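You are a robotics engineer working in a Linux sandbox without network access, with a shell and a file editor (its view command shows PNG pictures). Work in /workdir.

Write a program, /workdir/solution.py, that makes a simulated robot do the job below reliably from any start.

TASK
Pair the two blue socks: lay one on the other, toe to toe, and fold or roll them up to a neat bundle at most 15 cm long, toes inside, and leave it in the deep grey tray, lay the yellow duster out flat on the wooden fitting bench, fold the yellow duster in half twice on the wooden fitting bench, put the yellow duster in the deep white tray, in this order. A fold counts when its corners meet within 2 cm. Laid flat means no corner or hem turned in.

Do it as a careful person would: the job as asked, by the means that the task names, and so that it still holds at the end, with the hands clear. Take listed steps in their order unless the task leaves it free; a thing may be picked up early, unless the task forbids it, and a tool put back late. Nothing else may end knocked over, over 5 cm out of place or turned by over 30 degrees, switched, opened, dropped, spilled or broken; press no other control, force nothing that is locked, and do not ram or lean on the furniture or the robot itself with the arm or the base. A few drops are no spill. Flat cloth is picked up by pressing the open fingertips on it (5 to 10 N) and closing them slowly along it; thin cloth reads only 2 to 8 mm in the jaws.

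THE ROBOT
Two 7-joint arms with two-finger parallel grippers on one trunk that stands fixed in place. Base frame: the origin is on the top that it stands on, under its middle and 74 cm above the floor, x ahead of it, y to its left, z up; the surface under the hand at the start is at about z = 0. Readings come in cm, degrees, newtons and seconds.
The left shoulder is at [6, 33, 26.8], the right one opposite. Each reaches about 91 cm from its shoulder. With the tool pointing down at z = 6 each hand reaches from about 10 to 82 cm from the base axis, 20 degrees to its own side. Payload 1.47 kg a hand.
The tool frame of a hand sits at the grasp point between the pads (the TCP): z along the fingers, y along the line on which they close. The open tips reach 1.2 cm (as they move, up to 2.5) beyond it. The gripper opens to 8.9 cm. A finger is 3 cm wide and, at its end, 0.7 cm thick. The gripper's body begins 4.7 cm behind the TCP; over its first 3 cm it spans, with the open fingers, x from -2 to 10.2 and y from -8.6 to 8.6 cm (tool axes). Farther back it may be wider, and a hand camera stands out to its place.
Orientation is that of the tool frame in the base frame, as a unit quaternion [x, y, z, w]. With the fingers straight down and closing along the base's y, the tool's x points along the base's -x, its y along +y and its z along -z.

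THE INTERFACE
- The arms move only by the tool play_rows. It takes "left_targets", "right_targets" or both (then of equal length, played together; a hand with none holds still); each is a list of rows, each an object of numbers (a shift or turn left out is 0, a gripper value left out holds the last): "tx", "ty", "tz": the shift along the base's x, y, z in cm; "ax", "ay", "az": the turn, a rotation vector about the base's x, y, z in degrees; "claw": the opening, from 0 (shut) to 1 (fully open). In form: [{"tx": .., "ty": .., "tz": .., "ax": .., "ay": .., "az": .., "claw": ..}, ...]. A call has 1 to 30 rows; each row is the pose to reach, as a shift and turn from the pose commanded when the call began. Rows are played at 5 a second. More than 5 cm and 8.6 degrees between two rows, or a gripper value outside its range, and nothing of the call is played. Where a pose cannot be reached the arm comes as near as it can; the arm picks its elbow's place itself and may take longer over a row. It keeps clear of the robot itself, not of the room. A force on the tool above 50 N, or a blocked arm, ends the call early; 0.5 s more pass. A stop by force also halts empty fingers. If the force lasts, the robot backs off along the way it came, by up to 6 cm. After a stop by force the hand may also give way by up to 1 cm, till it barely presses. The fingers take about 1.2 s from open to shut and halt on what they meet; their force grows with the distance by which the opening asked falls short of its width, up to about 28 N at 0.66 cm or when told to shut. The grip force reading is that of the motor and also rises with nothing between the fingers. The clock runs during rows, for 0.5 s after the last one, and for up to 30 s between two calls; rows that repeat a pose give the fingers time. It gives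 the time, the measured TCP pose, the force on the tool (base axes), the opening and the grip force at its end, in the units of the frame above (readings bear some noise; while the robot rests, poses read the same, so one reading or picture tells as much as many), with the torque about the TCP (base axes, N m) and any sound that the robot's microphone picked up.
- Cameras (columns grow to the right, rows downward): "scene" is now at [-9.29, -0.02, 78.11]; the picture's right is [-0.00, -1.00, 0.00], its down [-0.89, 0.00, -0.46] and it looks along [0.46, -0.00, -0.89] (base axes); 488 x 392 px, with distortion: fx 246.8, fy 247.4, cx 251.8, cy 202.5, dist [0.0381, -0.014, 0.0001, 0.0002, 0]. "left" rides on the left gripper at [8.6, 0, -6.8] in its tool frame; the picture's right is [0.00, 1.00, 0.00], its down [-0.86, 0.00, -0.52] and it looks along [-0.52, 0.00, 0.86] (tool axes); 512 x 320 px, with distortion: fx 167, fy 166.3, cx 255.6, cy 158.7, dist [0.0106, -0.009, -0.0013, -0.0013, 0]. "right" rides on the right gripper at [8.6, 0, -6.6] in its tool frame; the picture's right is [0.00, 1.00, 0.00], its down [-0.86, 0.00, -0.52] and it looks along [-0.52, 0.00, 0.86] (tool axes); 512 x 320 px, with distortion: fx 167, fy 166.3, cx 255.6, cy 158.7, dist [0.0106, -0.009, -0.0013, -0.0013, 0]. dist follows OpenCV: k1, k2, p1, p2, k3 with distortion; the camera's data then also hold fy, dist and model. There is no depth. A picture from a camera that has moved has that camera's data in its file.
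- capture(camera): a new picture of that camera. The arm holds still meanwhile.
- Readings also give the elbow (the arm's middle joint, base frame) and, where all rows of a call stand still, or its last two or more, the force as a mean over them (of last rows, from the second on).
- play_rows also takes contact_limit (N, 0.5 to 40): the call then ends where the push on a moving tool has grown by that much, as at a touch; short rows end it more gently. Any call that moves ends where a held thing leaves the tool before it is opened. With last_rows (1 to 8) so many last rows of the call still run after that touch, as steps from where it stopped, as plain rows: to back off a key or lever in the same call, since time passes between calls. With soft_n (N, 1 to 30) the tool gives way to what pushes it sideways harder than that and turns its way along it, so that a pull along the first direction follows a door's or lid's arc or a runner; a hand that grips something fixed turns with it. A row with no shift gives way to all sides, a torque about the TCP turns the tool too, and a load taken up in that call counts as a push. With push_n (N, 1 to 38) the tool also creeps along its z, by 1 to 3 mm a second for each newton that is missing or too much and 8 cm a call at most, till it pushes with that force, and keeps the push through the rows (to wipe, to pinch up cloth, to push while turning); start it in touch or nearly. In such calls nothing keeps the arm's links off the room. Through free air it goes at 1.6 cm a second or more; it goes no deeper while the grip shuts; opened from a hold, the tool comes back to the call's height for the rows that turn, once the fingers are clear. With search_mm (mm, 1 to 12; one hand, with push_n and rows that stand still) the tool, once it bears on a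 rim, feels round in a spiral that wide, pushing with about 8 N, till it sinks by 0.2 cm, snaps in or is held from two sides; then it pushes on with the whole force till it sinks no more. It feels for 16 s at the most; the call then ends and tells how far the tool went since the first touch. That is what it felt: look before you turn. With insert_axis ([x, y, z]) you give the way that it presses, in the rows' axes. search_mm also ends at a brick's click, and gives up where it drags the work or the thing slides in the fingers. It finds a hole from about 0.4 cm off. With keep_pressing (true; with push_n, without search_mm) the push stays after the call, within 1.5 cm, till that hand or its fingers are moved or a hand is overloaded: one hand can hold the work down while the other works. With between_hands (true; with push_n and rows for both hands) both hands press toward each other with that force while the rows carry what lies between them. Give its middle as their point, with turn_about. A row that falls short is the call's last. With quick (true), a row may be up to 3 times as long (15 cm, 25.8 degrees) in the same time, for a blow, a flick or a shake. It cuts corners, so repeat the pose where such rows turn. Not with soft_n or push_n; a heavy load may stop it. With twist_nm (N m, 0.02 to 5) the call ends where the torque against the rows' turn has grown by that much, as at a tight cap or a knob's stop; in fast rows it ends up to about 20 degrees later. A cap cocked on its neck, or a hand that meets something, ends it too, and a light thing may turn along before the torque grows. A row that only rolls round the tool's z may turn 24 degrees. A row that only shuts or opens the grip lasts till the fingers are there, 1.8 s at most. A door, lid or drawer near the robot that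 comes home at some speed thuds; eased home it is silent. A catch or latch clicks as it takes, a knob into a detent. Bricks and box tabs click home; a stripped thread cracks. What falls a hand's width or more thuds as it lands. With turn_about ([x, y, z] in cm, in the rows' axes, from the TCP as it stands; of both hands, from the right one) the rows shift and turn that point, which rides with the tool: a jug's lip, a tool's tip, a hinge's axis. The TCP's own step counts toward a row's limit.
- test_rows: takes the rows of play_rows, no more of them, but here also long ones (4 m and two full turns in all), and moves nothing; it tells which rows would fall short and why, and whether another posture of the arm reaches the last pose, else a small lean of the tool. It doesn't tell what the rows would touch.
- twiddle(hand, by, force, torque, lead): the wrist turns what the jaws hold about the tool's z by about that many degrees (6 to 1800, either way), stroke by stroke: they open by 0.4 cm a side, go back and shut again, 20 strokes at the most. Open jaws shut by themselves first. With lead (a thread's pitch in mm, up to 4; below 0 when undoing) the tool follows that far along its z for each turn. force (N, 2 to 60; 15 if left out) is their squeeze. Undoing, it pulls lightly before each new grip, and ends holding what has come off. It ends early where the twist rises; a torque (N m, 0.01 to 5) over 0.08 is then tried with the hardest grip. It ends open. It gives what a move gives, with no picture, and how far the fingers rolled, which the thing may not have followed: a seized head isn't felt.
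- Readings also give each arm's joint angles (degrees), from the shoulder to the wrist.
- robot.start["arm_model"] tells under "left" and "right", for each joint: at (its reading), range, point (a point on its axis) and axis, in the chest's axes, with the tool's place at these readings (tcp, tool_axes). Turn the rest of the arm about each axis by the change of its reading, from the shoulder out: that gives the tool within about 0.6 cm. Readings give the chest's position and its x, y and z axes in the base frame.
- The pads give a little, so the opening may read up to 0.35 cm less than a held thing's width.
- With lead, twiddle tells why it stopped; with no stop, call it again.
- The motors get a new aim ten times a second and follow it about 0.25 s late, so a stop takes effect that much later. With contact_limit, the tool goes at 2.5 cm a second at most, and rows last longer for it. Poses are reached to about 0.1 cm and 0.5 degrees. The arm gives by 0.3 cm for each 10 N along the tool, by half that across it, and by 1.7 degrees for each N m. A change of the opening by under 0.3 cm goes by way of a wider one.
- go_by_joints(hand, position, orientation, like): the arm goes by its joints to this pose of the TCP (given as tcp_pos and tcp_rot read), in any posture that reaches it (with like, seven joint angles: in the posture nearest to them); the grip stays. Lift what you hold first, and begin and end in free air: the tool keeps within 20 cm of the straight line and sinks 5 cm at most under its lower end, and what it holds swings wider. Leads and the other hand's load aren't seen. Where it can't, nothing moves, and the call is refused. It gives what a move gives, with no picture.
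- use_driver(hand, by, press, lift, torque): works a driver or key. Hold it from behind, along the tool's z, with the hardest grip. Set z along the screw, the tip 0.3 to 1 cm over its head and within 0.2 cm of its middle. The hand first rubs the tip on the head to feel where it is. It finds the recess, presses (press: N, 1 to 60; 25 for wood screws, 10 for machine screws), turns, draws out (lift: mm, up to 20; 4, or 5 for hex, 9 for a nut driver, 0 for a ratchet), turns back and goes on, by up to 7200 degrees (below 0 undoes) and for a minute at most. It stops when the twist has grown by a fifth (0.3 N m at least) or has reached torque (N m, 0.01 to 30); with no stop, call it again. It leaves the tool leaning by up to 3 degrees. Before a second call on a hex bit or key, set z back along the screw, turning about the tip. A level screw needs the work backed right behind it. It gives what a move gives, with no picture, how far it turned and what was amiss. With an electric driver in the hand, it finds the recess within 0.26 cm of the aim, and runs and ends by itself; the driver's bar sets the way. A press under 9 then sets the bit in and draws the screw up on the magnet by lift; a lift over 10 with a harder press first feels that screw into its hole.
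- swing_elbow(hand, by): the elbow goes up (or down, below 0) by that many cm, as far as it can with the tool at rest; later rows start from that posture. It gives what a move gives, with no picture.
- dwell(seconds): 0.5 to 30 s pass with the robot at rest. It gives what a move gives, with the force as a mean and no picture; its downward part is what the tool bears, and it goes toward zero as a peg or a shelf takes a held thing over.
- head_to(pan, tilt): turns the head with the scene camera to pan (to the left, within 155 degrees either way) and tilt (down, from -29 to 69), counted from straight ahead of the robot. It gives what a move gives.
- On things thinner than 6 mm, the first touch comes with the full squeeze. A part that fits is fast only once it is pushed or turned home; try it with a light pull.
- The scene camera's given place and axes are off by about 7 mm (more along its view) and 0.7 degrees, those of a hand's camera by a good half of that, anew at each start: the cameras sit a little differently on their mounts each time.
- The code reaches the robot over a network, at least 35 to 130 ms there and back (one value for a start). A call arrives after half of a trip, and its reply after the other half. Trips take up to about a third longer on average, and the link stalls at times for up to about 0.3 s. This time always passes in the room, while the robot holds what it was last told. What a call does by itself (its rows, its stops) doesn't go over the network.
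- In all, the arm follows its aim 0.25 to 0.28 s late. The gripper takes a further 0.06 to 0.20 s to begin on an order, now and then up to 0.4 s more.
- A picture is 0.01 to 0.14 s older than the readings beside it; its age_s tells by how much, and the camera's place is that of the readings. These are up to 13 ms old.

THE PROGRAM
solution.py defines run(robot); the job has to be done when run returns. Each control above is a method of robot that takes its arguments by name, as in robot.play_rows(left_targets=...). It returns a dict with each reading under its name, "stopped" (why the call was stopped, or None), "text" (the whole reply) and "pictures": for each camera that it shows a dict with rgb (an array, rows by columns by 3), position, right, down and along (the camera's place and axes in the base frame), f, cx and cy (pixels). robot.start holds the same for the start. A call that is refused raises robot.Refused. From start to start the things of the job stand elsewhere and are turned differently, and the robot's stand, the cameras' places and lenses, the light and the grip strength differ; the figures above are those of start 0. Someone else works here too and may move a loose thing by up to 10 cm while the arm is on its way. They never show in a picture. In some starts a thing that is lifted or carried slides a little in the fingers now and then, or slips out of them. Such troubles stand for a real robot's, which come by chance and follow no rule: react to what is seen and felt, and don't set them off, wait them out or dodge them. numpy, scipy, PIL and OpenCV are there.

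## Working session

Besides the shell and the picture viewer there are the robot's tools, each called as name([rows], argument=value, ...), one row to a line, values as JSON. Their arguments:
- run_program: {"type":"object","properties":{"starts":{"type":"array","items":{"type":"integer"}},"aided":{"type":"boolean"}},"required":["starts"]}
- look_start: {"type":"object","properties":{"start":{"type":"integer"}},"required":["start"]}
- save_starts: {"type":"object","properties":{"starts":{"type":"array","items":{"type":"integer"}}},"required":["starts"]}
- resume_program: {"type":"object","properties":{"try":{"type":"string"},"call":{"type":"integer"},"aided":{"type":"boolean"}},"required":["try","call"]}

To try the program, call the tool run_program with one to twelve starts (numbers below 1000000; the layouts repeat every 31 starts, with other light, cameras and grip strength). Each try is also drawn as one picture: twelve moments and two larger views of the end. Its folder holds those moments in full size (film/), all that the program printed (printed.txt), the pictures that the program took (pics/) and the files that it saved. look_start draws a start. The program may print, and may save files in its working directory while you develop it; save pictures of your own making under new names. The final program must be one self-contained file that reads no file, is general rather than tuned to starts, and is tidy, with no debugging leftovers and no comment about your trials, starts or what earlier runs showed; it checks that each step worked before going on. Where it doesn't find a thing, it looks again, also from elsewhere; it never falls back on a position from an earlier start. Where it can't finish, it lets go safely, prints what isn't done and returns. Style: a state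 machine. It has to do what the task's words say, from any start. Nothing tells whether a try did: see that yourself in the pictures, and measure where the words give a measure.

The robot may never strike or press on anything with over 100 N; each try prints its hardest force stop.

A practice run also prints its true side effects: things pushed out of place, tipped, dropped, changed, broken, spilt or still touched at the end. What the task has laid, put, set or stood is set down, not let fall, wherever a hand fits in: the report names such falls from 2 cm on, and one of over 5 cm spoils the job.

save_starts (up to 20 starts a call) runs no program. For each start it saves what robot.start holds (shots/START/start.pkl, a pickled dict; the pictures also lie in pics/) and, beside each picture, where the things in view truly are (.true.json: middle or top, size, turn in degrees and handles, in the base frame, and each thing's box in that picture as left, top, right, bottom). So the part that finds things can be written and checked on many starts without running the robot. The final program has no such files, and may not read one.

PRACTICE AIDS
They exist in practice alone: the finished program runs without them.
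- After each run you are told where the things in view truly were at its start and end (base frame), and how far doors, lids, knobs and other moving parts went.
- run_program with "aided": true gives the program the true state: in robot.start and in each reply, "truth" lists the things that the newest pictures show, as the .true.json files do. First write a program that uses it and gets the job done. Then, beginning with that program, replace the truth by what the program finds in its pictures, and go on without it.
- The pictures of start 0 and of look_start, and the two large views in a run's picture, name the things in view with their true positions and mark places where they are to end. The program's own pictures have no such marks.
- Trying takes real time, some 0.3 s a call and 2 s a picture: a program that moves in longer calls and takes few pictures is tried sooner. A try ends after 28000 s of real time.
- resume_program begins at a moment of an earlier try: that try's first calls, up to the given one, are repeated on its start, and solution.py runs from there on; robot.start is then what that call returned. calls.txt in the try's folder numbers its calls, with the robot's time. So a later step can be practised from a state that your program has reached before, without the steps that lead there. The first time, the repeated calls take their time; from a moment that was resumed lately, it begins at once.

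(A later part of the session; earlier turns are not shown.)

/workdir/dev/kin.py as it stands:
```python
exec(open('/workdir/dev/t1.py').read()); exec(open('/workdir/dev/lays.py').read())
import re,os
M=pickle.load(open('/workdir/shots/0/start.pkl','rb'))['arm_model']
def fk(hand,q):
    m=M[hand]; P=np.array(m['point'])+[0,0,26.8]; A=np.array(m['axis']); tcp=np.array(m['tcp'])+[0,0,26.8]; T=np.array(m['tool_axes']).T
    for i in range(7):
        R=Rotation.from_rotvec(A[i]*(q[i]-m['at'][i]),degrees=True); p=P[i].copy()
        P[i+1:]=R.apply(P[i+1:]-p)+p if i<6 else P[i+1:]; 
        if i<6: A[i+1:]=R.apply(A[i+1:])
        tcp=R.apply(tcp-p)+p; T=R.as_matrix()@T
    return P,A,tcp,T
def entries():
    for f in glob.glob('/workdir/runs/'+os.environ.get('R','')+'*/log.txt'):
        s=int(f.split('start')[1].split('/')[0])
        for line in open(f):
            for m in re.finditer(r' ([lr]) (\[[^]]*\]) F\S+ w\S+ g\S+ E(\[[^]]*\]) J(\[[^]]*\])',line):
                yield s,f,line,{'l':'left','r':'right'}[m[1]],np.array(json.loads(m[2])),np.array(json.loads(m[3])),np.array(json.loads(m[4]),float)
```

run_program(starts=[625,626,636,642,644,645,647,649,620,621,634,640])

```text
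start 625: the program ran to its end; ended at 1136 s after 539 calls; force stops 0; side effects: none; picture: runs/041_start625/film.png
truly, at the start (base frame, cm): deep grey tray top [45.9, 58.1, 0.4], turned -135.0 degrees; blue sock middle [73.3, 45.0, 0.3], its own corners (two of the hem, then the upper outer ends) [[63.6, 60.9, 0.6], [66.9, 39.5, 0.2], [88.1, 32.3, 0.3], [90.0, 39.6, 0.6]], the middle of its top edge [72.1, 47.8, 0.2], 100% lying open; blue sock middle [65.0, 36.7, 0.3], its own corners (two of the hem, then the upper outer ends) [[55.3, 52.6, 0.6], [58.6, 31.2, 0.2], [79.8, 24.0, 0.3], [81.8, 31.3, 0.6]], the middle of its top edge [63.8, 39.5, 0.2], 100% lying open; yellow duster middle [66.2, 15.0, 1.9], its own corners [[77.2, 12.9, 1.5], [69.1, 5.9, 0.3], [54.4, 18.4, 0.5], [76.2, 19.2, 1.5]], 30% lying open; wooden fitting bench top [27.6, 7.1, 0.0], turned -135.0 degrees; deep white tray top [36.6, 14.0, 0.4], turned -48.0 degrees; deep grey tray middle [45.9, 58.1, 2.3], turned -135.0 degrees; deep white tray middle [36.6, 14.0, 2.3], turned -48.0 degrees
truly, at the end (base frame, cm): deep grey tray top [45.9, 58.1, 0.4], turned -135.0 degrees; blue sock middle [45.0, 60.6, 1.9], its own corners (two of the hem, then the upper outer ends) [[45.2, 59.2, 1.3], [43.9, 54.1, 1.3], [46.1, 54.9, 1.0], [51.6, 59.3, 2.4]], the middle of its top edge [49.7, 60.9, 2.5], 33% lying open; blue sock middle [45.0, 60.3, 1.9], its own corners (two of the hem, then the upper outer ends) [[45.7, 60.7, 1.6], [41.7, 55.2, 1.6], [46.0, 54.6, 0.6], [50.8, 59.0, 0.6]], the middle of its top edge [48.6, 60.5, 3.9], 37% lying open; yellow duster middle [31.6, -2.2, 1.4], its own corners [[30.3, 5.6, 1.3], [14.6, 6.6, 0.9], [36.7, -0.7, 0.3], [48.0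, -11.3, 1.5]], 39% lying open; wooden fitting bench top [27.6, 7.1, 0.0], turned -135.0 degrees; deep white tray top [36.6, 14.0, 0.4], turned -48.0 degrees; deep white tray middle [36.6, 14.0, 2.3], turned -48.0 degrees
Giving up at drag_duster. Last setback: stopped in row 3 (right hand): the arm was blocked (forearm on something outside); the commanded pose is now the measured one.
Not done: laying the duster out flat; folding the duster in half; folding it in half again; putting it in the white tray.

start 626: the program ran to its end; ended at 490 s after 263 calls; force stops 0; side effects: none; picture: runs/041_start626/film.png
truly, at the start (base frame, cm): deep grey tray top [4.8, 80.7, 0.4], turned 176.0 degrees; blue sock middle [35.0, 83.6, 0.3], its own corners (two of the hem, then the upper outer ends) [[16.9, 88.0, 0.6], [34.4, 75.2, 0.2], [54.4, 85.1, 0.3], [50.7, 91.7, 0.6]], the middle of its top edge [32.2, 84.8, 0.2], 100% lying open; blue sock middle [35.0, 71.9, 0.3], its own corners (two of the hem, then the upper outer ends) [[16.9, 76.3, 0.6], [34.4, 63.5, 0.2], [54.4, 73.4, 0.3], [50.7, 80.0, 0.6]], the middle of its top edge [32.2, 73.1, 0.2], 100% lying open; yellow duster middle [51.2, 57.4, 1.9], its own corners [[60.4, 63.7, 1.5], [59.7, 53.0, 0.3], [40.4, 51.5, 0.5], [55.3, 67.5, 1.5]], 30% lying open; wooden fitting bench top [29.5, 24.5, 0.0], turned -90.0 degrees; deep white tray middle [13.0, 51.1, 2.3], turned -92.0 degrees
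truly, at the end (base frame, cm): deep grey tray top [4.8, 80.7, 0.4], turned 176.0 degrees; blue sock middle [2.7, 82.5, 1.9], its own corners (two of the hem, then the upper outer ends) [[3.0, 81.7, 1.4], [8.1, 77.8, 1.6], [6.8, 80.8, 0.9], [5.5, 87.5, 0.6]], the middle of its top edge [6.0, 86.6, 2.4], 33% lying open; blue sock middle [2.9, 82.2, 1.8], its own corners (two of the hem, then the upper outer ends) [[2.3, 83.2, 1.6], [6.7, 77.1, 1.5], [7.5, 79.5, 0.6], [6.2, 86.4, 0.5]], the middle of its top edge [5.9, 85.8, 3.5], 39% lying open; yellow duster middle [13.3, 50.0, 1.8], its own corners [[7.3, 57.0, 2.6], [8.1, 55.7, 0.7], [8.0, 58.4, 0.8], [7.9, 58.1, 1.6]], 26% lying open; wooden fitting bench top [29.5, 24.5, 0.0], turned -90.0 degrees; deep white tray top [13.0, 51.1, 0.4], turned -92.0 degrees; deep white tray middle [13.0, 51.1, 2.3], turned -92.0 degrees; deep grey tray middle [4.8, 80.7, 2.3], turned 176.0 degrees
The job is done.

start 636: the program ran to its end; ended at 473 s after 260 calls; force stops 0; side effects: none; picture: runs/041_start636/film.png
truly, at the start (base frame, cm): deep grey tray top [6.2, 78.9, 0.4], turned -87.0 degrees; blue sock middle [35.0, 83.6, 0.3], its own corners (two of the hem, then the upper outer ends) [[16.9, 88.0, 0.6], [34.4, 75.2, 0.2], [54.4, 85.1, 0.3], [50.7, 91.7, 0.6]], the middle of its top edge [32.2, 84.8, 0.2], 100% lying open; blue sock middle [35.0, 71.9, 0.3], its own corners (two of the hem, then the upper outer ends) [[16.9, 76.3, 0.6], [34.4, 63.5, 0.2], [54.4, 73.4, 0.3], [50.7, 80.0, 0.6]], the middle of its top edge [32.2, 73.1, 0.2], 100% lying open; yellow duster middle [51.2, 57.4, 1.9], its own corners [[60.4, 63.7, 1.5], [59.7, 53.0, 0.3], [40.4, 51.5, 0.5], [55.3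, 67.5, 1.5]], 30% lying open; wooden fitting bench top [29.5, 24.5, 0.0], turned -90.0 degrees; deep white tray top [4.6, 53.2, 0.4], turned 82.0 degrees
truly, at the end (base frame, cm): deep grey tray top [6.2, 78.9, 0.4], turned -87.0 degrees; blue sock middle [4.7, 79.7, 1.9], its own corners (two of the hem, then the upper outer ends) [[6.0, 77.6, 1.3], [7.4, 76.7, 2.3], [10.2, 76.6, 1.8], [10.6, 83.0, 1.3]], the middle of its top edge [6.6, 84.0, 1.4], 32% lying open; blue sock middle [4.7, 78.9, 1.9], its own corners (two of the hem, then the upper outer ends) [[5.0, 79.5, 1.9], [6.8, 74.2, 2.6], [10.3, 75.0, 0.6], [9.7, 81.1, 0.5]], the middle of its top edge [6.3, 83.2, 3.2], 34% lying open; yellow duster middle [4.4, 52.6, 1.9], its own corners [[10.2, 59.8, 1.0], [10.0, 59.4, 0.7], [10.1, 57.9, 0.7], [11.4, 58.8, 1.6]], 27% lying open; wooden fitting bench top [29.5, 24.5, 0.0], turned -90.0 degrees; deep white tray top [4.6, 53.2, 0.4], turned 82.0 degrees; deep white tray middle [4.6, 53.2, 2.3], turned 82.0 degrees; deep grey tray middle [6.2, 78.9, 2.3], turned -87.0 degrees
The job is done.

start 642: the program ran to its end; ended at 479 s after 252 calls; force stops 0; side effects: none; picture: runs/041_start642/film.png
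truly, at the start (base frame, cm): deep grey tray top [2.2, 80.0, 0.4], turned -88.0 degrees; blue sock middle [34.9, 83.7, 0.3], its own corners (two of the hem, then the upper outer ends) [[16.9, 88.0, 0.6], [34.3, 75.2, 0.2], [54.4, 85.1, 0.3], [50.6, 91.7, 0.6]], the middle of its top edge [32.2, 84.8, 0.2], 100% lying open; blue sock middle [35.0, 72.0, 0.3], its own corners (two of the hem, then the upper outer ends) [[16.9, 76.3, 0.6], [34.3, 63.5, 0.2], [54.4, 73.4, 0.3], [50.6, 80.0, 0.6]], the middle of its top edge [32.2, 73.1, 0.2], 100% lying open; yellow duster middle [51.2, 57.5, 1.9], its own corners [[60.4, 63.7, 1.5], [59.6, 53.0, 0.3], [40.4, 51.5, 0.5], [55.3, 67.5, 1.5]], 30% lying open; wooden fitting bench top [29.5, 24.5, 0.0], turned -90.0 degrees; deep white tray top [5.1, 54.8, 0.4], turned -88.0 degrees; deep white tray middle [5.1, 54.8, 2.3], turned -88.0 degrees
truly, at the end (base frame, cm): deep grey tray top [2.2, 80.0, 0.4], turned -88.0 degrees; blue sock middle [0.3, 81.4, 1.9], its own corners (two of the hem, then the upper outer ends) [[1.8, 79.5, 1.3], [4.9, 77.1, 3.1], [5.1, 78.7, 1.0], [5.0, 85.4, 1.3]], the middle of its top edge [2.3, 85.6, 2.0], 30% lying open; blue sock middle [0.6, 81.1, 1.9], its own corners (two of the hem, then the upper outer ends) [[0.6, 81.5, 1.7], [2.8, 75.9, 1.8], [5.8, 78.1, 0.6], [5.9, 84.4, 0.7]], the middle of its top edge [3.1, 84.8, 3.8], 35% lying open; yellow duster middle [4.5, 54.8, 1.8], its own corners [[10.8, 62.2, 2.6], [10.4, 61.7, 2.1], [9.8, 60.8, 1.4], [11.6, 60.4, 3.1]], 27% lying open; wooden fitting bench top [29.5, 24.5, 0.0], turned -90.0 degrees; deep white tray top [5.1, 54.8, 0.4], turned -88.0 degrees; deep white tray middle [5.1, 54.8, 2.3], turned -88.0 degrees;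 deep grey tray middle [2.2, 80.0, 2.3], turned -88.0 degrees
The job is done.

start 644: the program ran to its end; ended at 654 s after 327 calls; force stops 0; side effects: none; picture: runs/041_start644/film.png
truly, at the start (base frame, cm): deep grey tray top [41.9, 58.9, 0.4], turned -132.0 degrees; blue sock middle [69.7, 41.5, 0.3], its own corners (two of the hem, then the upper outer ends) [[60.0, 57.3, 0.6], [63.3, 35.9, 0.2], [84.6, 28.7, 0.3], [86.5, 36.0, 0.6]], the middle of its top edge [68.6, 44.2, 0.2], 100% lying open; blue sock middle [61.5, 33.2, 0.3], its own corners (two of the hem, then the upper outer ends) [[51.8, 49.0, 0.6], [55.1, 27.7, 0.2], [76.3, 20.5, 0.3], [78.2, 27.8, 0.6]], the middle of its top edge [60.3, 35.9, 0.2], 100% lying open; yellow duster middle [62.7, 11.5, 1.9], its own corners [[73.6, 9.4, 1.5], [65.5, 2.4, 0.3], [50.8, 14.9, 0.5], [72.7, 15.6, 1.5]], 30% lying open; wooden fitting bench top [24.0, 3.5, 0.0], turned -135.0 degrees; deep white tray top [25.4, 22.0, 0.4], turned -20.0 degrees; deep grey tray middle [41.9, 58.9, 2.3], turned -132.0 degrees; deep white tray middle [25.4, 22.0, 2.3], turned -20.0 degrees
truly, at the end (base frame, cm): deep grey tray top [41.9, 58.9, 0.4], turned -132.0 degrees; blue sock middle [40.4, 61.6, 2.1], its own corners (two of the hem, then the upper outer ends) [[40.9, 58.5, 1.5], [40.7, 55.4, 1.8], [44.4, 59.2, 1.1], [44.7, 61.5, 0.9]], the middle of its top edge [43.7, 63.5, 2.2], 31% lying open; blue sock middle [40.6, 61.2, 2.0], its own corners (two of the hem, then the upper outer ends) [[41.4, 61.5, 2.1], [38.5, 55.8, 2.2], [43.7, 55.3, 0.6], [47.9, 60.2, 1.1]], the middle of its top edge [43.8, 63.2, 3.7], 37% lying open; yellow duster middle [25.9, 21.9, 1.7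], its own corners [[29.3, 14.3, 0.8], [28.9, 13.4, 1.4], [29.4, 13.8, 1.9], [30.8, 14.7, 2.2]], 26% lying open; wooden fitting bench top [24.0, 3.5, 0.0], turned -135.0 degrees; deep white tray top [25.4, 22.0, 0.4], turned -20.0 degrees; deep white tray middle [25.4, 22.0, 2.3], turned -20.0 degrees
The job is done.

start 645: the program ran to its end; ended at 429 s after 234 calls; force stops 0; side effects: none; picture: runs/041_start645/film.png
truly, at the start (base frame, cm): deep grey tray top [45.3, 58.1, 0.4], turned -133.0 degrees; blue sock middle [69.7, 41.5, 0.3], its own corners (two of the hem, then the upper outer ends) [[60.0, 57.3, 0.6], [63.3, 35.9, 0.2], [84.6, 28.7, 0.3], [86.5, 36.0, 0.6]], the middle of its top edge [68.6, 44.2, 0.2], 100% lying open; blue sock middle [61.5, 33.2, 0.3], its own corners (two of the hem, then the upper outer ends) [[51.8, 49.0, 0.6], [55.1, 27.7, 0.2], [76.3, 20.5, 0.3], [78.2, 27.8, 0.6]], the middle of its top edge [60.3, 35.9, 0.2], 100% lying open; yellow duster middle [62.7, 11.5, 1.9], its own corners [[73.6, 9.4, 1.5], [65.5, 2.4, 0.3], [50.8, 14.9, 0.5], [72.7, 15.6, 1.5]], 30% lying open; wooden fitting bench top [24.0, 3.5, 0.0], turned -135.0 degrees; deep white tray top [28.8, 41.0, 0.4], turned -128.0 degrees; deep grey tray middle [45.3, 58.1, 2.3], turned -133.0 degrees; deep white tray middle [28.8, 41.0, 2.3], turned -128.0 degrees
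truly, at the end (base frame, cm): deep grey tray top [45.3, 58.1, 0.4], turned -133.0 degrees; blue sock middle [44.6, 60.1, 2.4], its own corners (two of the hem, then the upper outer ends) [[45.9, 58.4, 2.0], [44.2, 53.7, 3.1], [46.9, 54.4, 1.0], [50.2, 59.7, 0.6]], the middle of its top edge [48.7, 61.5, 3.0], 29% lying open; blue sock middle [44.6, 60.2, 2.3], its own corners (two of the hem, then the upper outer ends) [[46.1, 60.1, 2.6], [41.9, 55.4, 2.2], [45.1, 54.2, 0.9], [49.8, 58.4, 0.5]], the middle of its top edge [48.3, 61.5, 4.6], 32% lying open; yellow duster middle [29.5, 40.6, 1.8], its own corners [[29.3, 49.5, 0.7], [28.1, 48.9, 3.6], [27.1, 49.4, 2.1], [27.5, 48.8, 0.7]], 27% lying open; wooden fitting bench top [24.0, 3.5, 0.0], turned -135.0 degrees; deep white tray top [28.8, 41.0, 0.4], turned -128.0 degrees; deep white tray middle [28.8, 41.0, 2.3], turned -128.0 degrees; deep grey tray middle [45.3, 58.1, 2.3], turned -133.0 degrees
The job is done.

start 647: the program ran to its end; ended at 408 s after 231 calls; force stops 0; side effects: none; picture: runs/041_start647/film.png
truly, at the start (base frame, cm): deep grey tray top [47.9, 62.0, 0.4], turned -128.0 degrees; blue sock middle [73.3, 45.0, 0.3], its own corners (two of the hem, then the upper outer ends) [[63.6, 60.9, 0.6], [66.9, 39.5, 0.2], [88.1, 32.3, 0.3], [90.0, 39.6, 0.6]], the middle of its top edge [72.1, 47.8, 0.2], 100% lying open; blue sock middle [65.0, 36.7, 0.3], its own corners (two of the hem, then the upper outer ends) [[55.3, 52.6, 0.6], [58.6, 31.2, 0.2], [79.8, 24.0, 0.3], [81.8, 31.3, 0.6]], the middle of its top edge [63.8, 39.5, 0.2], 100% lying open; yellow duster middle [66.2, 15.0, 1.9], its own corners [[77.2, 12.9, 1.5], [69.1, 5.9, 0.3],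 [54.4, 18.4, 0.5], [76.2, 19.2, 1.5]], 30% lying open; wooden fitting bench top [27.6, 7.1, 0.0], turned -135.0 degrees; deep white tray top [30.2, 46.1, 0.4], turned 131.0 degrees; deep white tray middle [30.2, 46.1, 2.3], turned 131.0 degrees; deep grey tray middle [47.9, 62.0, 2.3], turned -128.0 degrees
truly, at the end (base frame, cm): deep grey tray top [47.9, 62.0, 0.4], turned -128.0 degrees; blue sock middle [46.5, 63.5, 1.9], its own corners (two of the hem, then the upper outer ends) [[46.5, 61.9, 1.3], [47.6, 57.2, 2.4], [48.1, 57.6, 1.3], [53.0, 62.6, 1.3]], the middle of its top edge [51.5, 65.1, 1.9], 30% lying open; blue sock middle [46.7, 63.5, 1.9], its own corners (two of the hem, then the upper outer ends) [[47.0, 64.5, 1.7], [44.7, 58.4, 2.3], [48.9, 58.1, 0.7], [51.7, 62.7, 0.6]], the middle of its top edge [50.7, 65.1, 3.4], 36% lying open; yellow duster middle [30.7, 46.1, 1.6], its own corners [[32.8, 55.2, 0.7], [30.9, 54.9, 3.0], [30.1, 55.4, 1.4], [30.9, 55.7, 0.7]], 27% lying open; wooden fitting bench top [27.6, 7.1, 0.0], turned -135.0 degrees; deep white tray top [30.2, 46.1, 0.4], turned 131.0 degrees; deep white tray middle [30.2, 46.1, 2.3], turned 131.0 degrees; deep grey tray middle [47.9, 62.0, 2.3], turned -128.0 degrees
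The job is done.

start 649: the program ran to its end; ended at 461 s after 258 calls; force stops 0; side effects: none; picture: runs/041_start649/film.png
truly, at the start (base frame, cm): deep grey tray top [6.1, 78.3, 0.4], turned -87.0 degrees; blue sock middle [35.0, 83.6, 0.3], its own corners (two of the hem, then the upper outer ends) [[16.9, 88.0, 0.6], [34.4, 75.2, 0.2], [54.4, 85.1, 0.3], [50.7, 91.7, 0.6]], the middle of its top edge [32.2, 84.8, 0.2], 100% lying open; blue sock middle [35.0, 71.9, 0.3], its own corners (two of the hem, then the upper outer ends) [[16.9, 76.3, 0.6], [34.4, 63.5, 0.2], [54.4, 73.4, 0.3], [50.7, 80.0, 0.6]], the middle of its top edge [32.2, 73.1, 0.2], 100% lying open; yellow duster middle [51.2, 57.4, 1.9], its own corners [[60.4, 63.7, 1.5], [59.7, 53.0, 0.3], [40.4, 51.5, 0.5], [55.3, 67.5, 1.5]], 30% lying open; wooden fitting bench top [29.5, 24.5, 0.0], turned -90.0 degrees; deep white tray top [3.8, 51.9, 0.4], turned -180.0 degrees
truly, at the end (base frame, cm): deep grey tray top [6.1, 78.3, 0.4], turned -87.0 degrees; blue sock middle [3.8, 78.7, 1.9], its own corners (two of the hem, then the upper outer ends) [[5.2, 78.7, 1.8], [8.3, 74.2, 1.4], [10.2, 78.3, 1.2], [8.6, 84.9, 1.8]], the middle of its top edge [5.2, 82.5, 2.0], 34% lying open; blue sock middle [3.8, 78.8, 1.8], its own corners (two of the hem, then the upper outer ends) [[4.8, 79.9, 1.9], [6.0, 73.3, 1.8], [10.0, 77.7, 0.6], [8.9, 84.3, 0.6]], the middle of its top edge [5.3, 82.3, 3.5], 38% lying open; yellow duster middle [4.8, 50.8, 1.9], its own corners [[10.2, 58.8, 2.5], [8.6, 58.6, 1.2], [8.8, 56.6, 1.8], [10.7, 57.5, 3.2]], 26% lying open; wooden fitting bench top [29.5, 24.5, 0.0], turned -90.0 degrees; deep white tray top [3.8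, 51.9, 0.4], turned -180.0 degrees; deep white tray middle [3.8, 51.9, 2.3], turned -180.0 degrees; deep grey tray middle [6.1, 78.3, 2.3], turned -87.0 degrees
The job is done.

start 620: the program ran to its end; ended at 352 s after 180 calls; force stops 0; side effects: none; picture: runs/041_start620/film.png
truly, at the start (base frame, cm): blue sock middle [40.0, 58.6, 0.3], its own corners (two of the hem, then the upper outer ends) [[21.9, 63.0, 0.6], [39.4, 50.2, 0.2], [59.4, 60.1, 0.3], [55.7, 66.7, 0.6]], the middle of its top edge [37.2, 59.8, 0.2], 100% lying open; blue sock middle [40.0, 46.9, 0.3], its own corners (two of the hem, then the upper outer ends) [[21.9, 51.3, 0.6], [39.4, 38.5, 0.2], [59.4, 48.4, 0.3], [55.7, 55.0, 0.6]], the middle of its top edge [37.2, 48.1, 0.2], 100% lying open; yellow duster middle [56.2, 32.4, 1.9], its own corners [[65.4, 38.7, 1.5], [64.7, 28.0, 0.3], [45.4, 26.5, 0.5], [60.3, 42.5, 1.5]], 30% lying open; wooden fitting bench top [34.5, -0.5, 0.0], turned -90.0 degrees; deep white tray top [25.5, 9.8, 0.4], turned -34.0 degrees; deep white tray middle [25.5, 9.8, 2.3], turned -34.0 degrees; deep grey tray middle [7.2, 54.9, 2.3], turned -92.0 degrees
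truly, at the end (base frame, cm): deep grey tray top [7.3, 54.9, 0.4], turned -92.0 degrees; blue sock middle [9.1, 54.7, 2.1], its own corners (two of the hem, then the upper outer ends) [[7.8, 55.4, 2.0], [3.0, 59.1, 2.8], [5.1, 55.9, 1.0], [6.5, 50.2, 0.7]], the middle of its top edge [7.0, 51.2, 2.2], 31% lying open; blue sock middle [8.9, 54.4, 2.1], its own corners (two of the hem, then the upper outer ends) [[8.5, 53.5, 2.2], [6.2, 59.8, 2.3], [3.6, 57.4, 0.6], [4.4, 50.7, 0.6]], the middle of its top edge [6.5, 50.7, 3.5], 35% lying open; yellow duster middle [26.0, 10.4, 1.7], its own corners [[26.9, 1.2, 1.7], [27.0, 1.3, 0.9], [25.8, 1.8, 0.7], [27.6, 2.2, 3.7]], 27% lying open; wooden fitting bench top [34.5, -0.5, 0.0], turned -90.0 degrees; deep white tray top [25.5, 9.8, 0.4], turned -34.0 degrees; deep grey tray middle [7.3, 54.9, 2.3], turned -92.0 degrees; deep white tray middle [25.5, 9.8, 2.3], turned -34.0 degrees
The job is done.

start 621: the program ran to its end; ended at 441 s after 218 calls; force stops 0; side effects: none; picture: runs/041_start621/film.png
truly, at the start (base frame, cm): deep grey tray top [11.0, 69.5, 0.4], turned -88.0 degrees; blue sock middle [40.0, 78.7, 0.3], its own corners (two of the hem, then the upper outer ends) [[21.9, 83.0, 0.6], [39.3, 70.2, 0.2], [59.4, 80.1, 0.3], [55.6, 86.7, 0.6]], the middle of its top edge [37.2, 79.8, 0.2], 100% lying open; blue sock middle [40.0, 67.0, 0.3], its own corners (two of the hem, then the upper outer ends) [[21.9, 71.3, 0.6], [39.3, 58.5, 0.2], [59.4, 68.4, 0.3], [55.6, 75.0, 0.6]], the middle of its top edge [37.2, 68.1, 0.2], 100% lying open; yellow duster middle [56.2, 52.5, 1.9], its own corners [[65.4, 58.7, 1.5], [64.6, 48.0, 0.3], [45.4, 46.5, 0.5], [60.3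, 62.5, 1.5]], 30% lying open; wooden fitting bench top [34.5, 19.5, 0.0], turned -90.0 degrees; deep white tray top [30.2, 33.6, 0.4], turned 82.0 degrees; deep white tray middle [30.2, 33.6, 2.3], turned 82.0 degrees
truly, at the end (base frame, cm): deep grey tray top [11.0, 69.5, 0.4], turned -88.0 degrees; blue sock middle [8.9, 70.2, 1.9], its own corners (two of the hem, then the upper outer ends) [[9.9, 68.1, 1.2], [13.5, 65.9, 3.1], [13.7, 67.8, 1.0], [13.3, 74.4, 0.6]], the middle of its top edge [11.5, 74.5, 1.6], 32% lying open; blue sock middle [9.1, 69.6, 1.8], its own corners (two of the hem, then the upper outer ends) [[9.4, 70.4, 1.5], [11.8, 64.6, 1.8], [14.6, 65.7, 0.7], [14.2, 72.6, 0.6]], the middle of its top edge [11.5, 73.9, 3.3], 37% lying open; yellow duster middle [30.3, 34.2, 1.6], its own corners [[37.9, 38.6, 2.8], [37.3, 40.2, 1.7], [37.4, 41.2, 0.9], [37.4, 39.5, 0.7]], 27% lying open; wooden fitting bench top [34.5, 19.5, 0.0], turned -90.0 degrees; deep white tray top [30.2, 33.6, 0.4], turned 82.0 degrees; deep white tray middle [30.2, 33.6, 2.3], turned 82.0 degrees; deep grey tray middle [11.0, 69.5, 2.3], turned -88.0 degrees
The job is done.

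start 634: the program ran to its end; ended at 396 s after 202 calls; force stops 0; side effects: none; picture: runs/041_start634/film.png
truly, at the start (base frame, cm): blue sock middle [40.0, 78.7, 0.3], its own corners (two of the hem, then the upper outer ends) [[21.9, 83.0, 0.6], [39.3, 70.2, 0.2], [59.4, 80.1, 0.3], [55.6, 86.7, 0.6]], the middle of its top edge [37.2, 79.8, 0.2], 100% lying open; blue sock middle [40.0, 67.0, 0.3], its own corners (two of the hem, then the upper outer ends) [[21.9, 71.3, 0.6], [39.3, 58.5, 0.2], [59.4, 68.4, 0.3], [55.6, 75.0, 0.6]], the middle of its top edge [37.2, 68.1, 0.2], 100% lying open; yellow duster middle [56.2, 52.5, 1.9], its own corners [[65.4, 58.7, 1.5], [64.6, 48.0, 0.3], [45.4, 46.5, 0.5], [60.3, 62.5, 1.5]], 30% lying open; wooden fitting bench top [34.5, 19.5, 0.0], turned -90.0 degrees; deep white tray top [26.2, 43.6, 0.4], turned -78.0 degrees; deep white tray middle [26.2, 43.6, 2.3], turned -78.0 degrees
truly, at the end (base frame, cm): deep grey tray top [8.3, 72.0, 0.4], turned -92.0 degrees; blue sock middle [6.8, 72.4, 2.0], its own corners (two of the hem, then the upper outer ends) [[8.1, 71.3, 1.9], [11.6, 67.7, 2.5], [11.6, 70.5, 0.8], [11.4, 77.3, 1.1]], the middle of its top edge [9.0, 76.2, 2.2], 32% lying open; blue sock middle [6.7, 72.4, 2.0], its own corners (two of the hem, then the upper outer ends) [[6.9, 73.2, 2.3], [8.9, 67.3, 2.4], [11.3, 69.6, 0.6], [11.3, 75.8, 0.5]], the middle of its top edge [8.9, 76.3, 3.5], 35% lying open; yellow duster middle [25.4, 43.7, 1.7], its own corners [[33.4, 39.0, 2.2], [34.4, 39.4, 1.9], [32.8, 38.9, 0.9], [32.2, 38.2, 2.9]], 27% lying open; wooden fitting bench top [34.5, 19.5, 0.0], turned -90.0 degrees; deep white tray top [26.2, 43.6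, 0.4], turned -78.0 degrees; deep white tray middle [26.2, 43.6, 2.3], turned -78.0 degrees
The job is done.

start 640: the program ran to its end; ended at 369 s after 183 calls; force stops 0; side effects: none; picture: runs/041_start640/film.png
truly, at the start (base frame, cm): blue sock middle [40.0, 58.6, 0.3], its own corners (two of the hem, then the upper outer ends) [[21.9, 63.0, 0.6], [39.4, 50.2, 0.2], [59.4, 60.1, 0.3], [55.7, 66.7, 0.6]], the middle of its top edge [37.2, 59.8, 0.2], 100% lying open; blue sock middle [40.0, 46.9, 0.3], its own corners (two of the hem, then the upper outer ends) [[21.9, 51.3, 0.6], [39.4, 38.5, 0.2], [59.4, 48.4, 0.3], [55.7, 55.0, 0.6]], the middle of its top edge [37.2, 48.1, 0.2], 100% lying open; yellow duster middle [56.2, 32.4, 1.9], its own corners [[65.4, 38.7, 1.5], [64.7, 28.0, 0.3], [45.4, 26.5, 0.5], [60.3, 42.5, 1.5]], 30% lying open; wooden fitting bench top [34.5, -0.5, 0.0], turned -90.0 degrees; deep white tray top [18.0, 14.5, 0.4], turned 97.0 degrees; deep white tray middle [18.0, 14.5, 2.3], turned 97.0 degrees; deep grey tray middle [7.3, 52.1, 2.3], turned -81.0 degrees
truly, at the end (base frame, cm): deep grey tray top [7.3, 52.1, 0.4], turned -81.0 degrees; blue sock middle [5.1, 53.0, 2.1], its own corners (two of the hem, then the upper outer ends) [[5.7, 52.6, 2.1], [9.6, 48.6, 3.0], [9.7, 50.2, 1.0], [9.7, 57.0, 1.3]], the middle of its top edge [7.6, 57.5, 2.4], 29% lying open; blue sock middle [5.1, 53.4, 2.0], its own corners (two of the hem, then the upper outer ends) [[5.3, 54.0, 2.1], [7.4, 48.3, 2.3], [9.8, 50.6, 0.6], [8.8, 57.0, 0.5]], the middle of its top edge [7.1, 57.2, 3.7], 33% lying open; yellow duster middle [18.5, 14.6, 1.8], its own corners [[13.2, 7.5, 2.2], [14.4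, 7.3, 4.0], [13.7, 7.7, 1.0], [12.8, 8.1, 1.1]], 26% lying open; wooden fitting bench top [34.5, -0.5, 0.0], turned -90.0 degrees; deep white tray top [18.0, 14.5, 0.4], turned 97.0 degrees; deep grey tray middle [7.3, 52.1, 2.3], turned -81.0 degrees; deep white tray middle [18.0, 14.5, 2.3], turned 97.0 degrees
The job is done.
```

View /workdir/runs/041_start625/film.png

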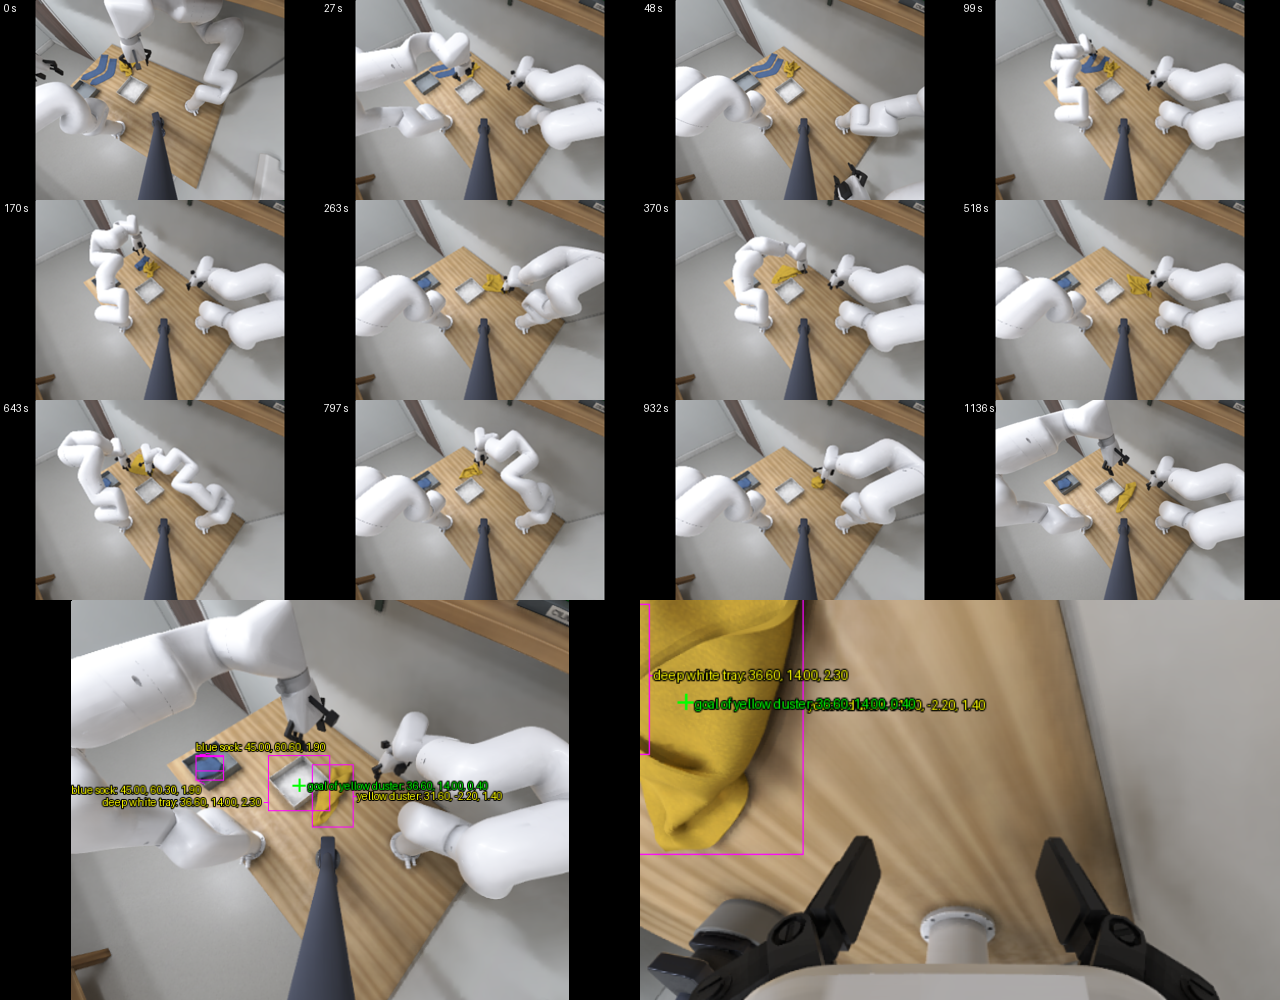

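```bash
cd /workdir; ls dev; ls runs/041_start625 runs/041_start625/pics | head -20; ls runs/041_start625/pics | wc -l; sed -n 100,130p runs/041_start625/calls.txt | cut -c1-200; cat dev/v_end.py; cat dev/fake.py | head -60
```

```text
base.py
budget.py
build.sh
calib.pkl
calib_fit.py
cam.py
d1.py
d2.py
drive.py
e1.py
e10.py
e11.py
e12.py
e13.py
e14.py
e15.py
e16.py
e17.py
e18.py
e19.py
e2.py
e20.py
e21.py
e22.py
e23.py
e24.py
e25.py
e26.py
e3.py
e4.py
e5.py
e6.py
e7.py
e8.py
e9.py
fake.py
folds.py
folds2.py
folds3.py
folds4.py
folds5.py
hooks.py
kin.py
lab.py
lay.py
lays.py
lc.sh
lg.sh
ll.sh
mkrooms.py
plan.txt
queue.txt
rep.py
rooms.json
rr.sh
sheet.py
stages.py
steps.py
stows.py
sub.py
t1.py
t_block.py
t_cal.py
t_cal2.py
t_close.py
t_dry.py
t_exp.py
t_f1.py
t_f1r.py
t_f2.py
t_f2r.py
t_false.py
t_flat.py
t_h.py
t_home.py
t_hub.py
t_ik.py
t_kin.py
t_mount.py
t_parts.py
t_place.py
t_plan.py
t_q.py
t_sc.py
t_shelf.py
t_shelf2.py
t_spread.py
t_st.py
t_swivel.py
t_toes.py
t_tray.py
t_x.py
t_xs.py
tail.py
v_all.py
v_corner.py
v_end.py
v_lays.py
v_look.py
v_peek.py
v_q.py
v_raw.py
v_seq.py
v_sites.py
v_socks.py
v_x.py
v_zmax.py
v_zoom.py
runs/041_start625:
calls.txt
film
film.png
pics
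printed.txt
solution.py

runs/041_start625/pics:
000_left.json
000_left.png
000_right.json
000_right.png
000_scene.json
000_scene.png
002_scene.json
002_scene.png
004_scene.json
004_scene.png
006_scene.json
180
100 192.3 s play_rows
101 194.3 s play_rows
102 195.9 s play_rows
103 197.3 s go_by_joints
104 197.3 s capture
105 200.3 s go_by_joints
106 200.4 s capture
107 203.0 s play_rows
108 206.1 s go_by_joints
109 206.2 s capture
110 208.2 s play_rows
111 211.4 s play_rows
112 212.6 s play_rows
113 217.8 s play_rows
114 221.4 s play_rows
115 224.3 s go_by_joints
116 224.4 s capture
117 228.6 s play_rows
118 230.4 s play_rows
119 232.0 s play_rows
120 233.6 s play_rows
121 235.8 s go_by_joints
122 235.9 s capture
123 236.1 s capture
124 239.2 s go_by_joints
125 239.3 s capture
126 242.0 s play_rows
127 244.6 s go_by_joints
128 247.4 s go_by_joints
129 247.5 s capture
130 248.7 s play_rows
exec(open('/workdir/dev/t1.py').read())
import os
# v_end.py RUN pattern colour cols: raw crops round the cloth in the matching views
run,pat,col,cols=sys.argv[1:5]; ims=[]; Z=float(os.environ.get('Z',2.6)); W=int(os.environ.get('W',120))
for d in sorted(glob.glob(f'/workdir/runs/{run}_start*')):
    F=sorted(glob.glob(d+'/views/'+pat))
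    if not F: continue
    v=pv(F[-1]); m=(is_yellow if col=='y' else is_blue)(v.rgb+4); lab,n=ndimage.label(ndimage.binary_opening(m,iterations=2)); k=np.bincount(lab[lab>0]).argmax(); mid=np.array(np.nonzero(lab==k)[::-1]).mean(1)
    M=np.array([[Z,0,W*Z/2-Z*mid[0]],[0,Z,W*Z/2-Z*mid[1]]]); im=np.clip(cv2.warpAffine(v.rgb,M,(int(W*Z),)*2,flags=cv2.INTER_CUBIC)*(1.5 if col=='b' else 1),0,255).astype(np.uint8); text(im,d[-4:]); ims.append(im)
tile(ims,int(cols))
exec(open('/workdir/dev/kin.py').read())
class Fake:
    """kinematic stand-in with the min-norm follower"""
    class Refused(Exception): pass
    def __init__(s,start,verbose=True):
        s.start=dict(pickle.load(open(f'/workdir/shots/{start}/start.pkl','rb'))); s.r=dict(s.start); s.verbose=verbose; s.rows=s.swings=0; s.room=None; s.worst={}; s.t=0
    def put(s,hand,J):
        a=Arm.at_joints(hand,J); s.r[hand+'_tcp_pos']=list(a.tip-finger_length(0.)*a.tool[2]); s.r[hand+'_tcp_rot']=list(Rotation.from_matrix(a.tool).inv().as_quat()); s.r[hand+'_joint angles']=list(J)
    def watch(s,hand,Q):
        a=Arm.at_joints(hand,Q)
        for k,x in(('wall',s.room.off_walls(a).min()),('clear',s.room.clearance(a).min()),('range',in_range(Q).min())): s.worst[k]=min(s.worst.get(k,9),round(float(x),1))
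    def go_by_joints(s,hand,position,orientation,like):
        if s.verbose: print('swing',hand,np.round(position),np.round(like))
        p=Pose.of_tool(np.array(position),Rotation.from_quat(orientation),0.); q=follow(hand,np.array(like),[p]*3,0.)[-1]
        Q=sweep(np.array(s.r[hand+'_joint angles']),q); t=Arm.at_joints(hand,Q).tip
        if norm(t[-1]-raised(p.xy,p.z))>0.5: raise s.Refused('out of reach')
        if norm(t-sweep(t[0],t[-1])).max()>22 or t[:,2].min()<min(t[0,2],t[-1,2])-5: raise s.Refused('bow')
        s.watch(hand,Q); s.t+=1+np.abs(Q[-1]-Q[0]).max()/60
        s.put(hand,q); s.swings+=1; return dict(s.r,stopped=None)
    def play_rows(s,**k):
        for hand in HANDS:
            if hand+'_targets' in k:
                T=k[hand+'_targets']; assert len(T)<=30; prev=(np.zeros(3),Rotation.identity()); P=[]
                for t in T:
                    cur=(np.array([t['tx'],t['ty'],t['tz']]),Rotation.from_rotvec([t['ax'],t['ay'],t['az']],degrees=True))
                    assert norm(cur[0]-prev[0])<5 and np.degrees((cur[1]*prev[1].inv()).magnitude())<8.6,(norm(cur[0]-prev[0]),np.degrees((cur[1]*prev[1].inv()).magnitude())); prev=cur
                    P.append(Pose.of_tool(np.array(s.r[hand+'_tcp_pos'])+cur[0],cur[1]*Rotation.from_quat(s.r[hand+'_tcp_rot']),0.))
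                Q=follow(hand,np.array(s.r[hand+'_joint angles']),P,0.); s.watch(hand,Q); s.put(hand,Q[-1])
                s.r[hand+'_gripper_width']=max(T[-1]['claw']*OPEN,0.8); s.rows+=len(T)
        s.t+=0.7+len(T)/5
        return dict(s.r,stopped=None)
    def swing_elbow(s,hand,by):
        q=np.array(s.r[hand+'_joint angles']); a=Arm.at_joints(hand,q); p=a.pose(0.); w=a.swivel(); z=a.elbow[2]+by; s.elbows=getattr(s,'elbows',0)+1
        for _ in range(40):
            w+=2*np.sign(w)*-np.sign(by); S=Arm.at_pose(hand,p,w).joints(); n=follow(hand,S[np.abs(S-q).max(1).argmin()],[p],0.)[0]
            if np.abs(n-q).max()>60: break
            q=n
            if (Arm.at_joints(hand,q).elbow[2]-z)*by>0: break
        s.put(hand,q); return dict(s.r,stopped=None)
```

```bash
cd /workdir; cat dev/t1.py; cat dev/v_sites.py; cat dev/kin.py | head -30; cat dev/t_spread.py; cat runs/041_start625/pics/006_scene.json; ls runs/041_start625/pics | grep png | tr '\n' ' '
```

```text
import sys,json,glob; 
src=''.join(open(f).read() for f in sorted(glob.glob('/workdir/src/[a-y]_*.py'))); exec(src)
np.set_printoptions(precision=2,suppress=True,linewidth=160)
def loadv(f):
    p=json.load(open(f[:-4]+'.json')); p['rgb']=cv2.imread(f)[:,:,::-1].copy(); return View(p)
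def top(view,centre,half=20,z=0.3,cell=0.1):
    g=Grid(centre,half,cell); c,seen=view.from_above(g,z); im=np.clip(c-4,0,255).astype(np.uint8)[::-1,::-1].copy()
    im[~seen[::-1,::-1]]//=2
    n=im.shape[0]-1
    px=lambda p:(int(round(n-(p[1]-g.origin[1])/cell)),int(round(n-(p[0]-g.origin[0])/cell)))
    return im,px
def tile(ims,cols,out='/workdir/view/a.png'):
    h=max(i.shape[0] for i in ims); w=max(i.shape[1] for i in ims)
    ims=[np.pad(i,((0,h-i.shape[0]),(0,w-i.shape[1]),(0,0))) for i in ims]
    while len(ims)%cols: ims.append(np.zeros_like(ims[0]))
    cv2.imwrite(out,np.vstack([np.hstack(ims[i:i+cols]) for i in range(0,len(ims),cols)])[:,:,::-1])
def text(im,t,p=(3,12),c=(255,0,0)): cv2.putText(im,t,p,0,0.42,c,1,cv2.LINE_AA)
def show_duster(v,around,half=21,cell=0.1):
    sh=cloth_in(v,is_yellow,around)
    if not sh: return top(v,around,half,cell=cell)[0]
    s=sh[0]; im,px=top(v,s.box.centre,half,cell=cell)
    for c in s.corners():
        cv2.circle(im,px(c.xy),2,(255,0,0),-1); text(im,f'{c.quality():.2f} {c.angle:.0f}',(px(c.xy)[0]-30,px(c.xy)[1]-5),(0,0,160))
    text(im,f'{s.area:.0f} {s.whole}'); return im
import pickle
def pv(f):
    d=pickle.load(open(f,'rb')); v=View.__new__(View); v.__dict__.update(d); v.rgb=v.rgb.astype(np.float32); v.blocked=np.unpackbits(d['blocked'])[:v.rgb.shape[0]*v.rgb.shape[1]].reshape(v.rgb.shape[:2])>0; return v
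def views(start,pat,run='*'):
    d=sorted(glob.glob(f'/workdir/runs/{run}_start{start}'))[-1]; return sorted(glob.glob(f'{d}/views/{pat}.pkl'))
exec(open('/workdir/dev/t1.py').read()); exec(open('/workdir/dev/lays.py').read())
import time
ims=[]
for s in range(31):
    R=layout(s); im,px=draw(R); t=time.time(); S=Sites(R); t=time.time()-t
    out=[]
    for way,col in((S.ahead[:,0]>0,(255,0,0)),(S.ahead[:,0]<=0,(0,0,255))):
        if not way.any(): continue
        i=np.nonzero(way)[0][S.score[way].argmax()]; b=Box(S.centre[i],heading(S.ahead[i]),np.array([30.,30]))
        cv2.polylines(im,[px(b.corners())],True,col,3); cv2.arrowedLine(im,tuple(px(S.centre[i]-20*S.ahead[i])),tuple(px(S.centre[i]+10*S.ahead[i])),col,3)
        cs=[Corner(p,direction(b.centre-p),90,(30,30),0,0) for p in b.corners()]
        out.append(f'{S.score[i]:.1f}/{plan_first_fold(R,cs)[0]:.1f}')
    cv2.putText(im,f'{s} '+' '.join(out),(5,30),0,1.0,(0,0,0),2); print(s,round(t,1),len(S.score),end='; ')
    ims.append(cv2.resize(im,None,fx=.5,fy=.5,interpolation=cv2.INTER_AREA))
tile(ims,7)
exec(open('/workdir/dev/t1.py').read()); exec(open('/workdir/dev/lays.py').read())
import re,os
M=pickle.load(open('/workdir/shots/0/start.pkl','rb'))['arm_model']
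def fk(hand,q):
    m=M[hand]; P=np.array(m['point'])+[0,0,26.8]; A=np.array(m['axis']); tcp=np.array(m['tcp'])+[0,0,26.8]; T=np.array(m['tool_axes']).T
    for i in range(7):
        R=Rotation.from_rotvec(A[i]*(q[i]-m['at'][i]),degrees=True); p=P[i].copy()
        P[i+1:]=R.apply(P[i+1:]-p)+p if i<6 else P[i+1:]; 
        if i<6: A[i+1:]=R.apply(A[i+1:])
        tcp=R.apply(tcp-p)+p; T=R.as_matrix()@T
    return P,A,tcp,T
def entries():
    for f in glob.glob('/workdir/runs/'+os.environ.get('R','')+'*/log.txt'):
        s=int(f.split('start')[1].split('/')[0])
        for line in open(f):
            for m in re.finditer(r' ([lr]) (\[[^]]*\]) F\S+ w\S+ g\S+ E(\[[^]]*\]) J(\[[^]]*\])',line):
                yield s,f,line,{'l':'left','r':'right'}[m[1]],np.array(json.loads(m[2])),np.array(json.loads(m[3])),np.array(json.loads(m[4]),float)
exec(open('/workdir/dev/t1.py').read()); exec(open('/workdir/dev/lays.py').read())
import time,os
for s in map(int,sys.argv[1:]):
    R=layout(s%31); t=time.time(); S=Sites(R); print(s,'sites',len(S.score),'%.1fs'%(time.time()-t))
    for f in views(s,'*inspect_duster0',os.environ.get('R','027')):
        v=pv(f); sh=cloth_in(v,is_yellow,v.position[:2],half=45)
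        if not sh or not sh[0].whole or sh[0].area>780: continue
        t=time.time(); p=plan_spread(R,S,sh[0].corners())
        print('  ',os.path.basename(f)[:3],round(sh[0].area),p and (p.centre,round(heading(p.ahead)),p.height,round(p.ease(R),1)),'%.1fs'%(time.time()-t))
{"position": [-9.72, 0.01, 77.75], "right": [0.0015, -1.0, 0.0], "down": [-0.9132, -0.0013, -0.4075], "along": [0.4075, 0.0006, -0.9132], "f": 177.4, "cx": 251.8, "cy": 202.5, "fy": 177.8, "dist": [0.0381, -0.014, 0.0001, 0.0002, 0], "model": "radial", "age_s": 0.019}000_left.png 000_right.png 000_scene.png 002_scene.png 004_scene.png 006_scene.png 010_scene.png 012_scene.png 014_scene.png 020_left.png 029_scene.png 031_scene.png 033_scene.png 039_left.png 042_right.png 046_left.png 050_left.png 061_left.png 065_left.png 076_left.png 079_left.png 082_left.png 096_left.png 100_left.png 112_left.png 115_left.png 127_left.png 130_left.png 133_left.png 142_left.png 148_left.png 149_left.png 152_left.png 156_right.png 169_right.png 171_right.png 178_left.png 188_left.png 194_left.png 195_right.png 212_left.png 215_left.png 225_left.png 229_left.png 230_right.png 247_left.png 250_left.png 261_left.png 264_left.png 274_left.png 279_right.png 290_right.png 296_left.png 305_left.png 309_left.png 320_right.png 326_left.png 327_right.png 343_left.png 348_left.png 349_right.png 366_left.png 370_left.png 371_right.png 386_left.png 389_left.png 400_left.png 403_left.png 412_left.png 417_right.png 428_right.png 431_right.png 451_left.png 455_left.png 456_right.png 485_left.png 491_right.png 494_right.png 497_right.png 508_left.png 513_right.png 527_right.png 532_left.png 533_right.png 561_left.png 567_right.png 570_right.png 580_right.png 585_left.png 594_left.png 
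```

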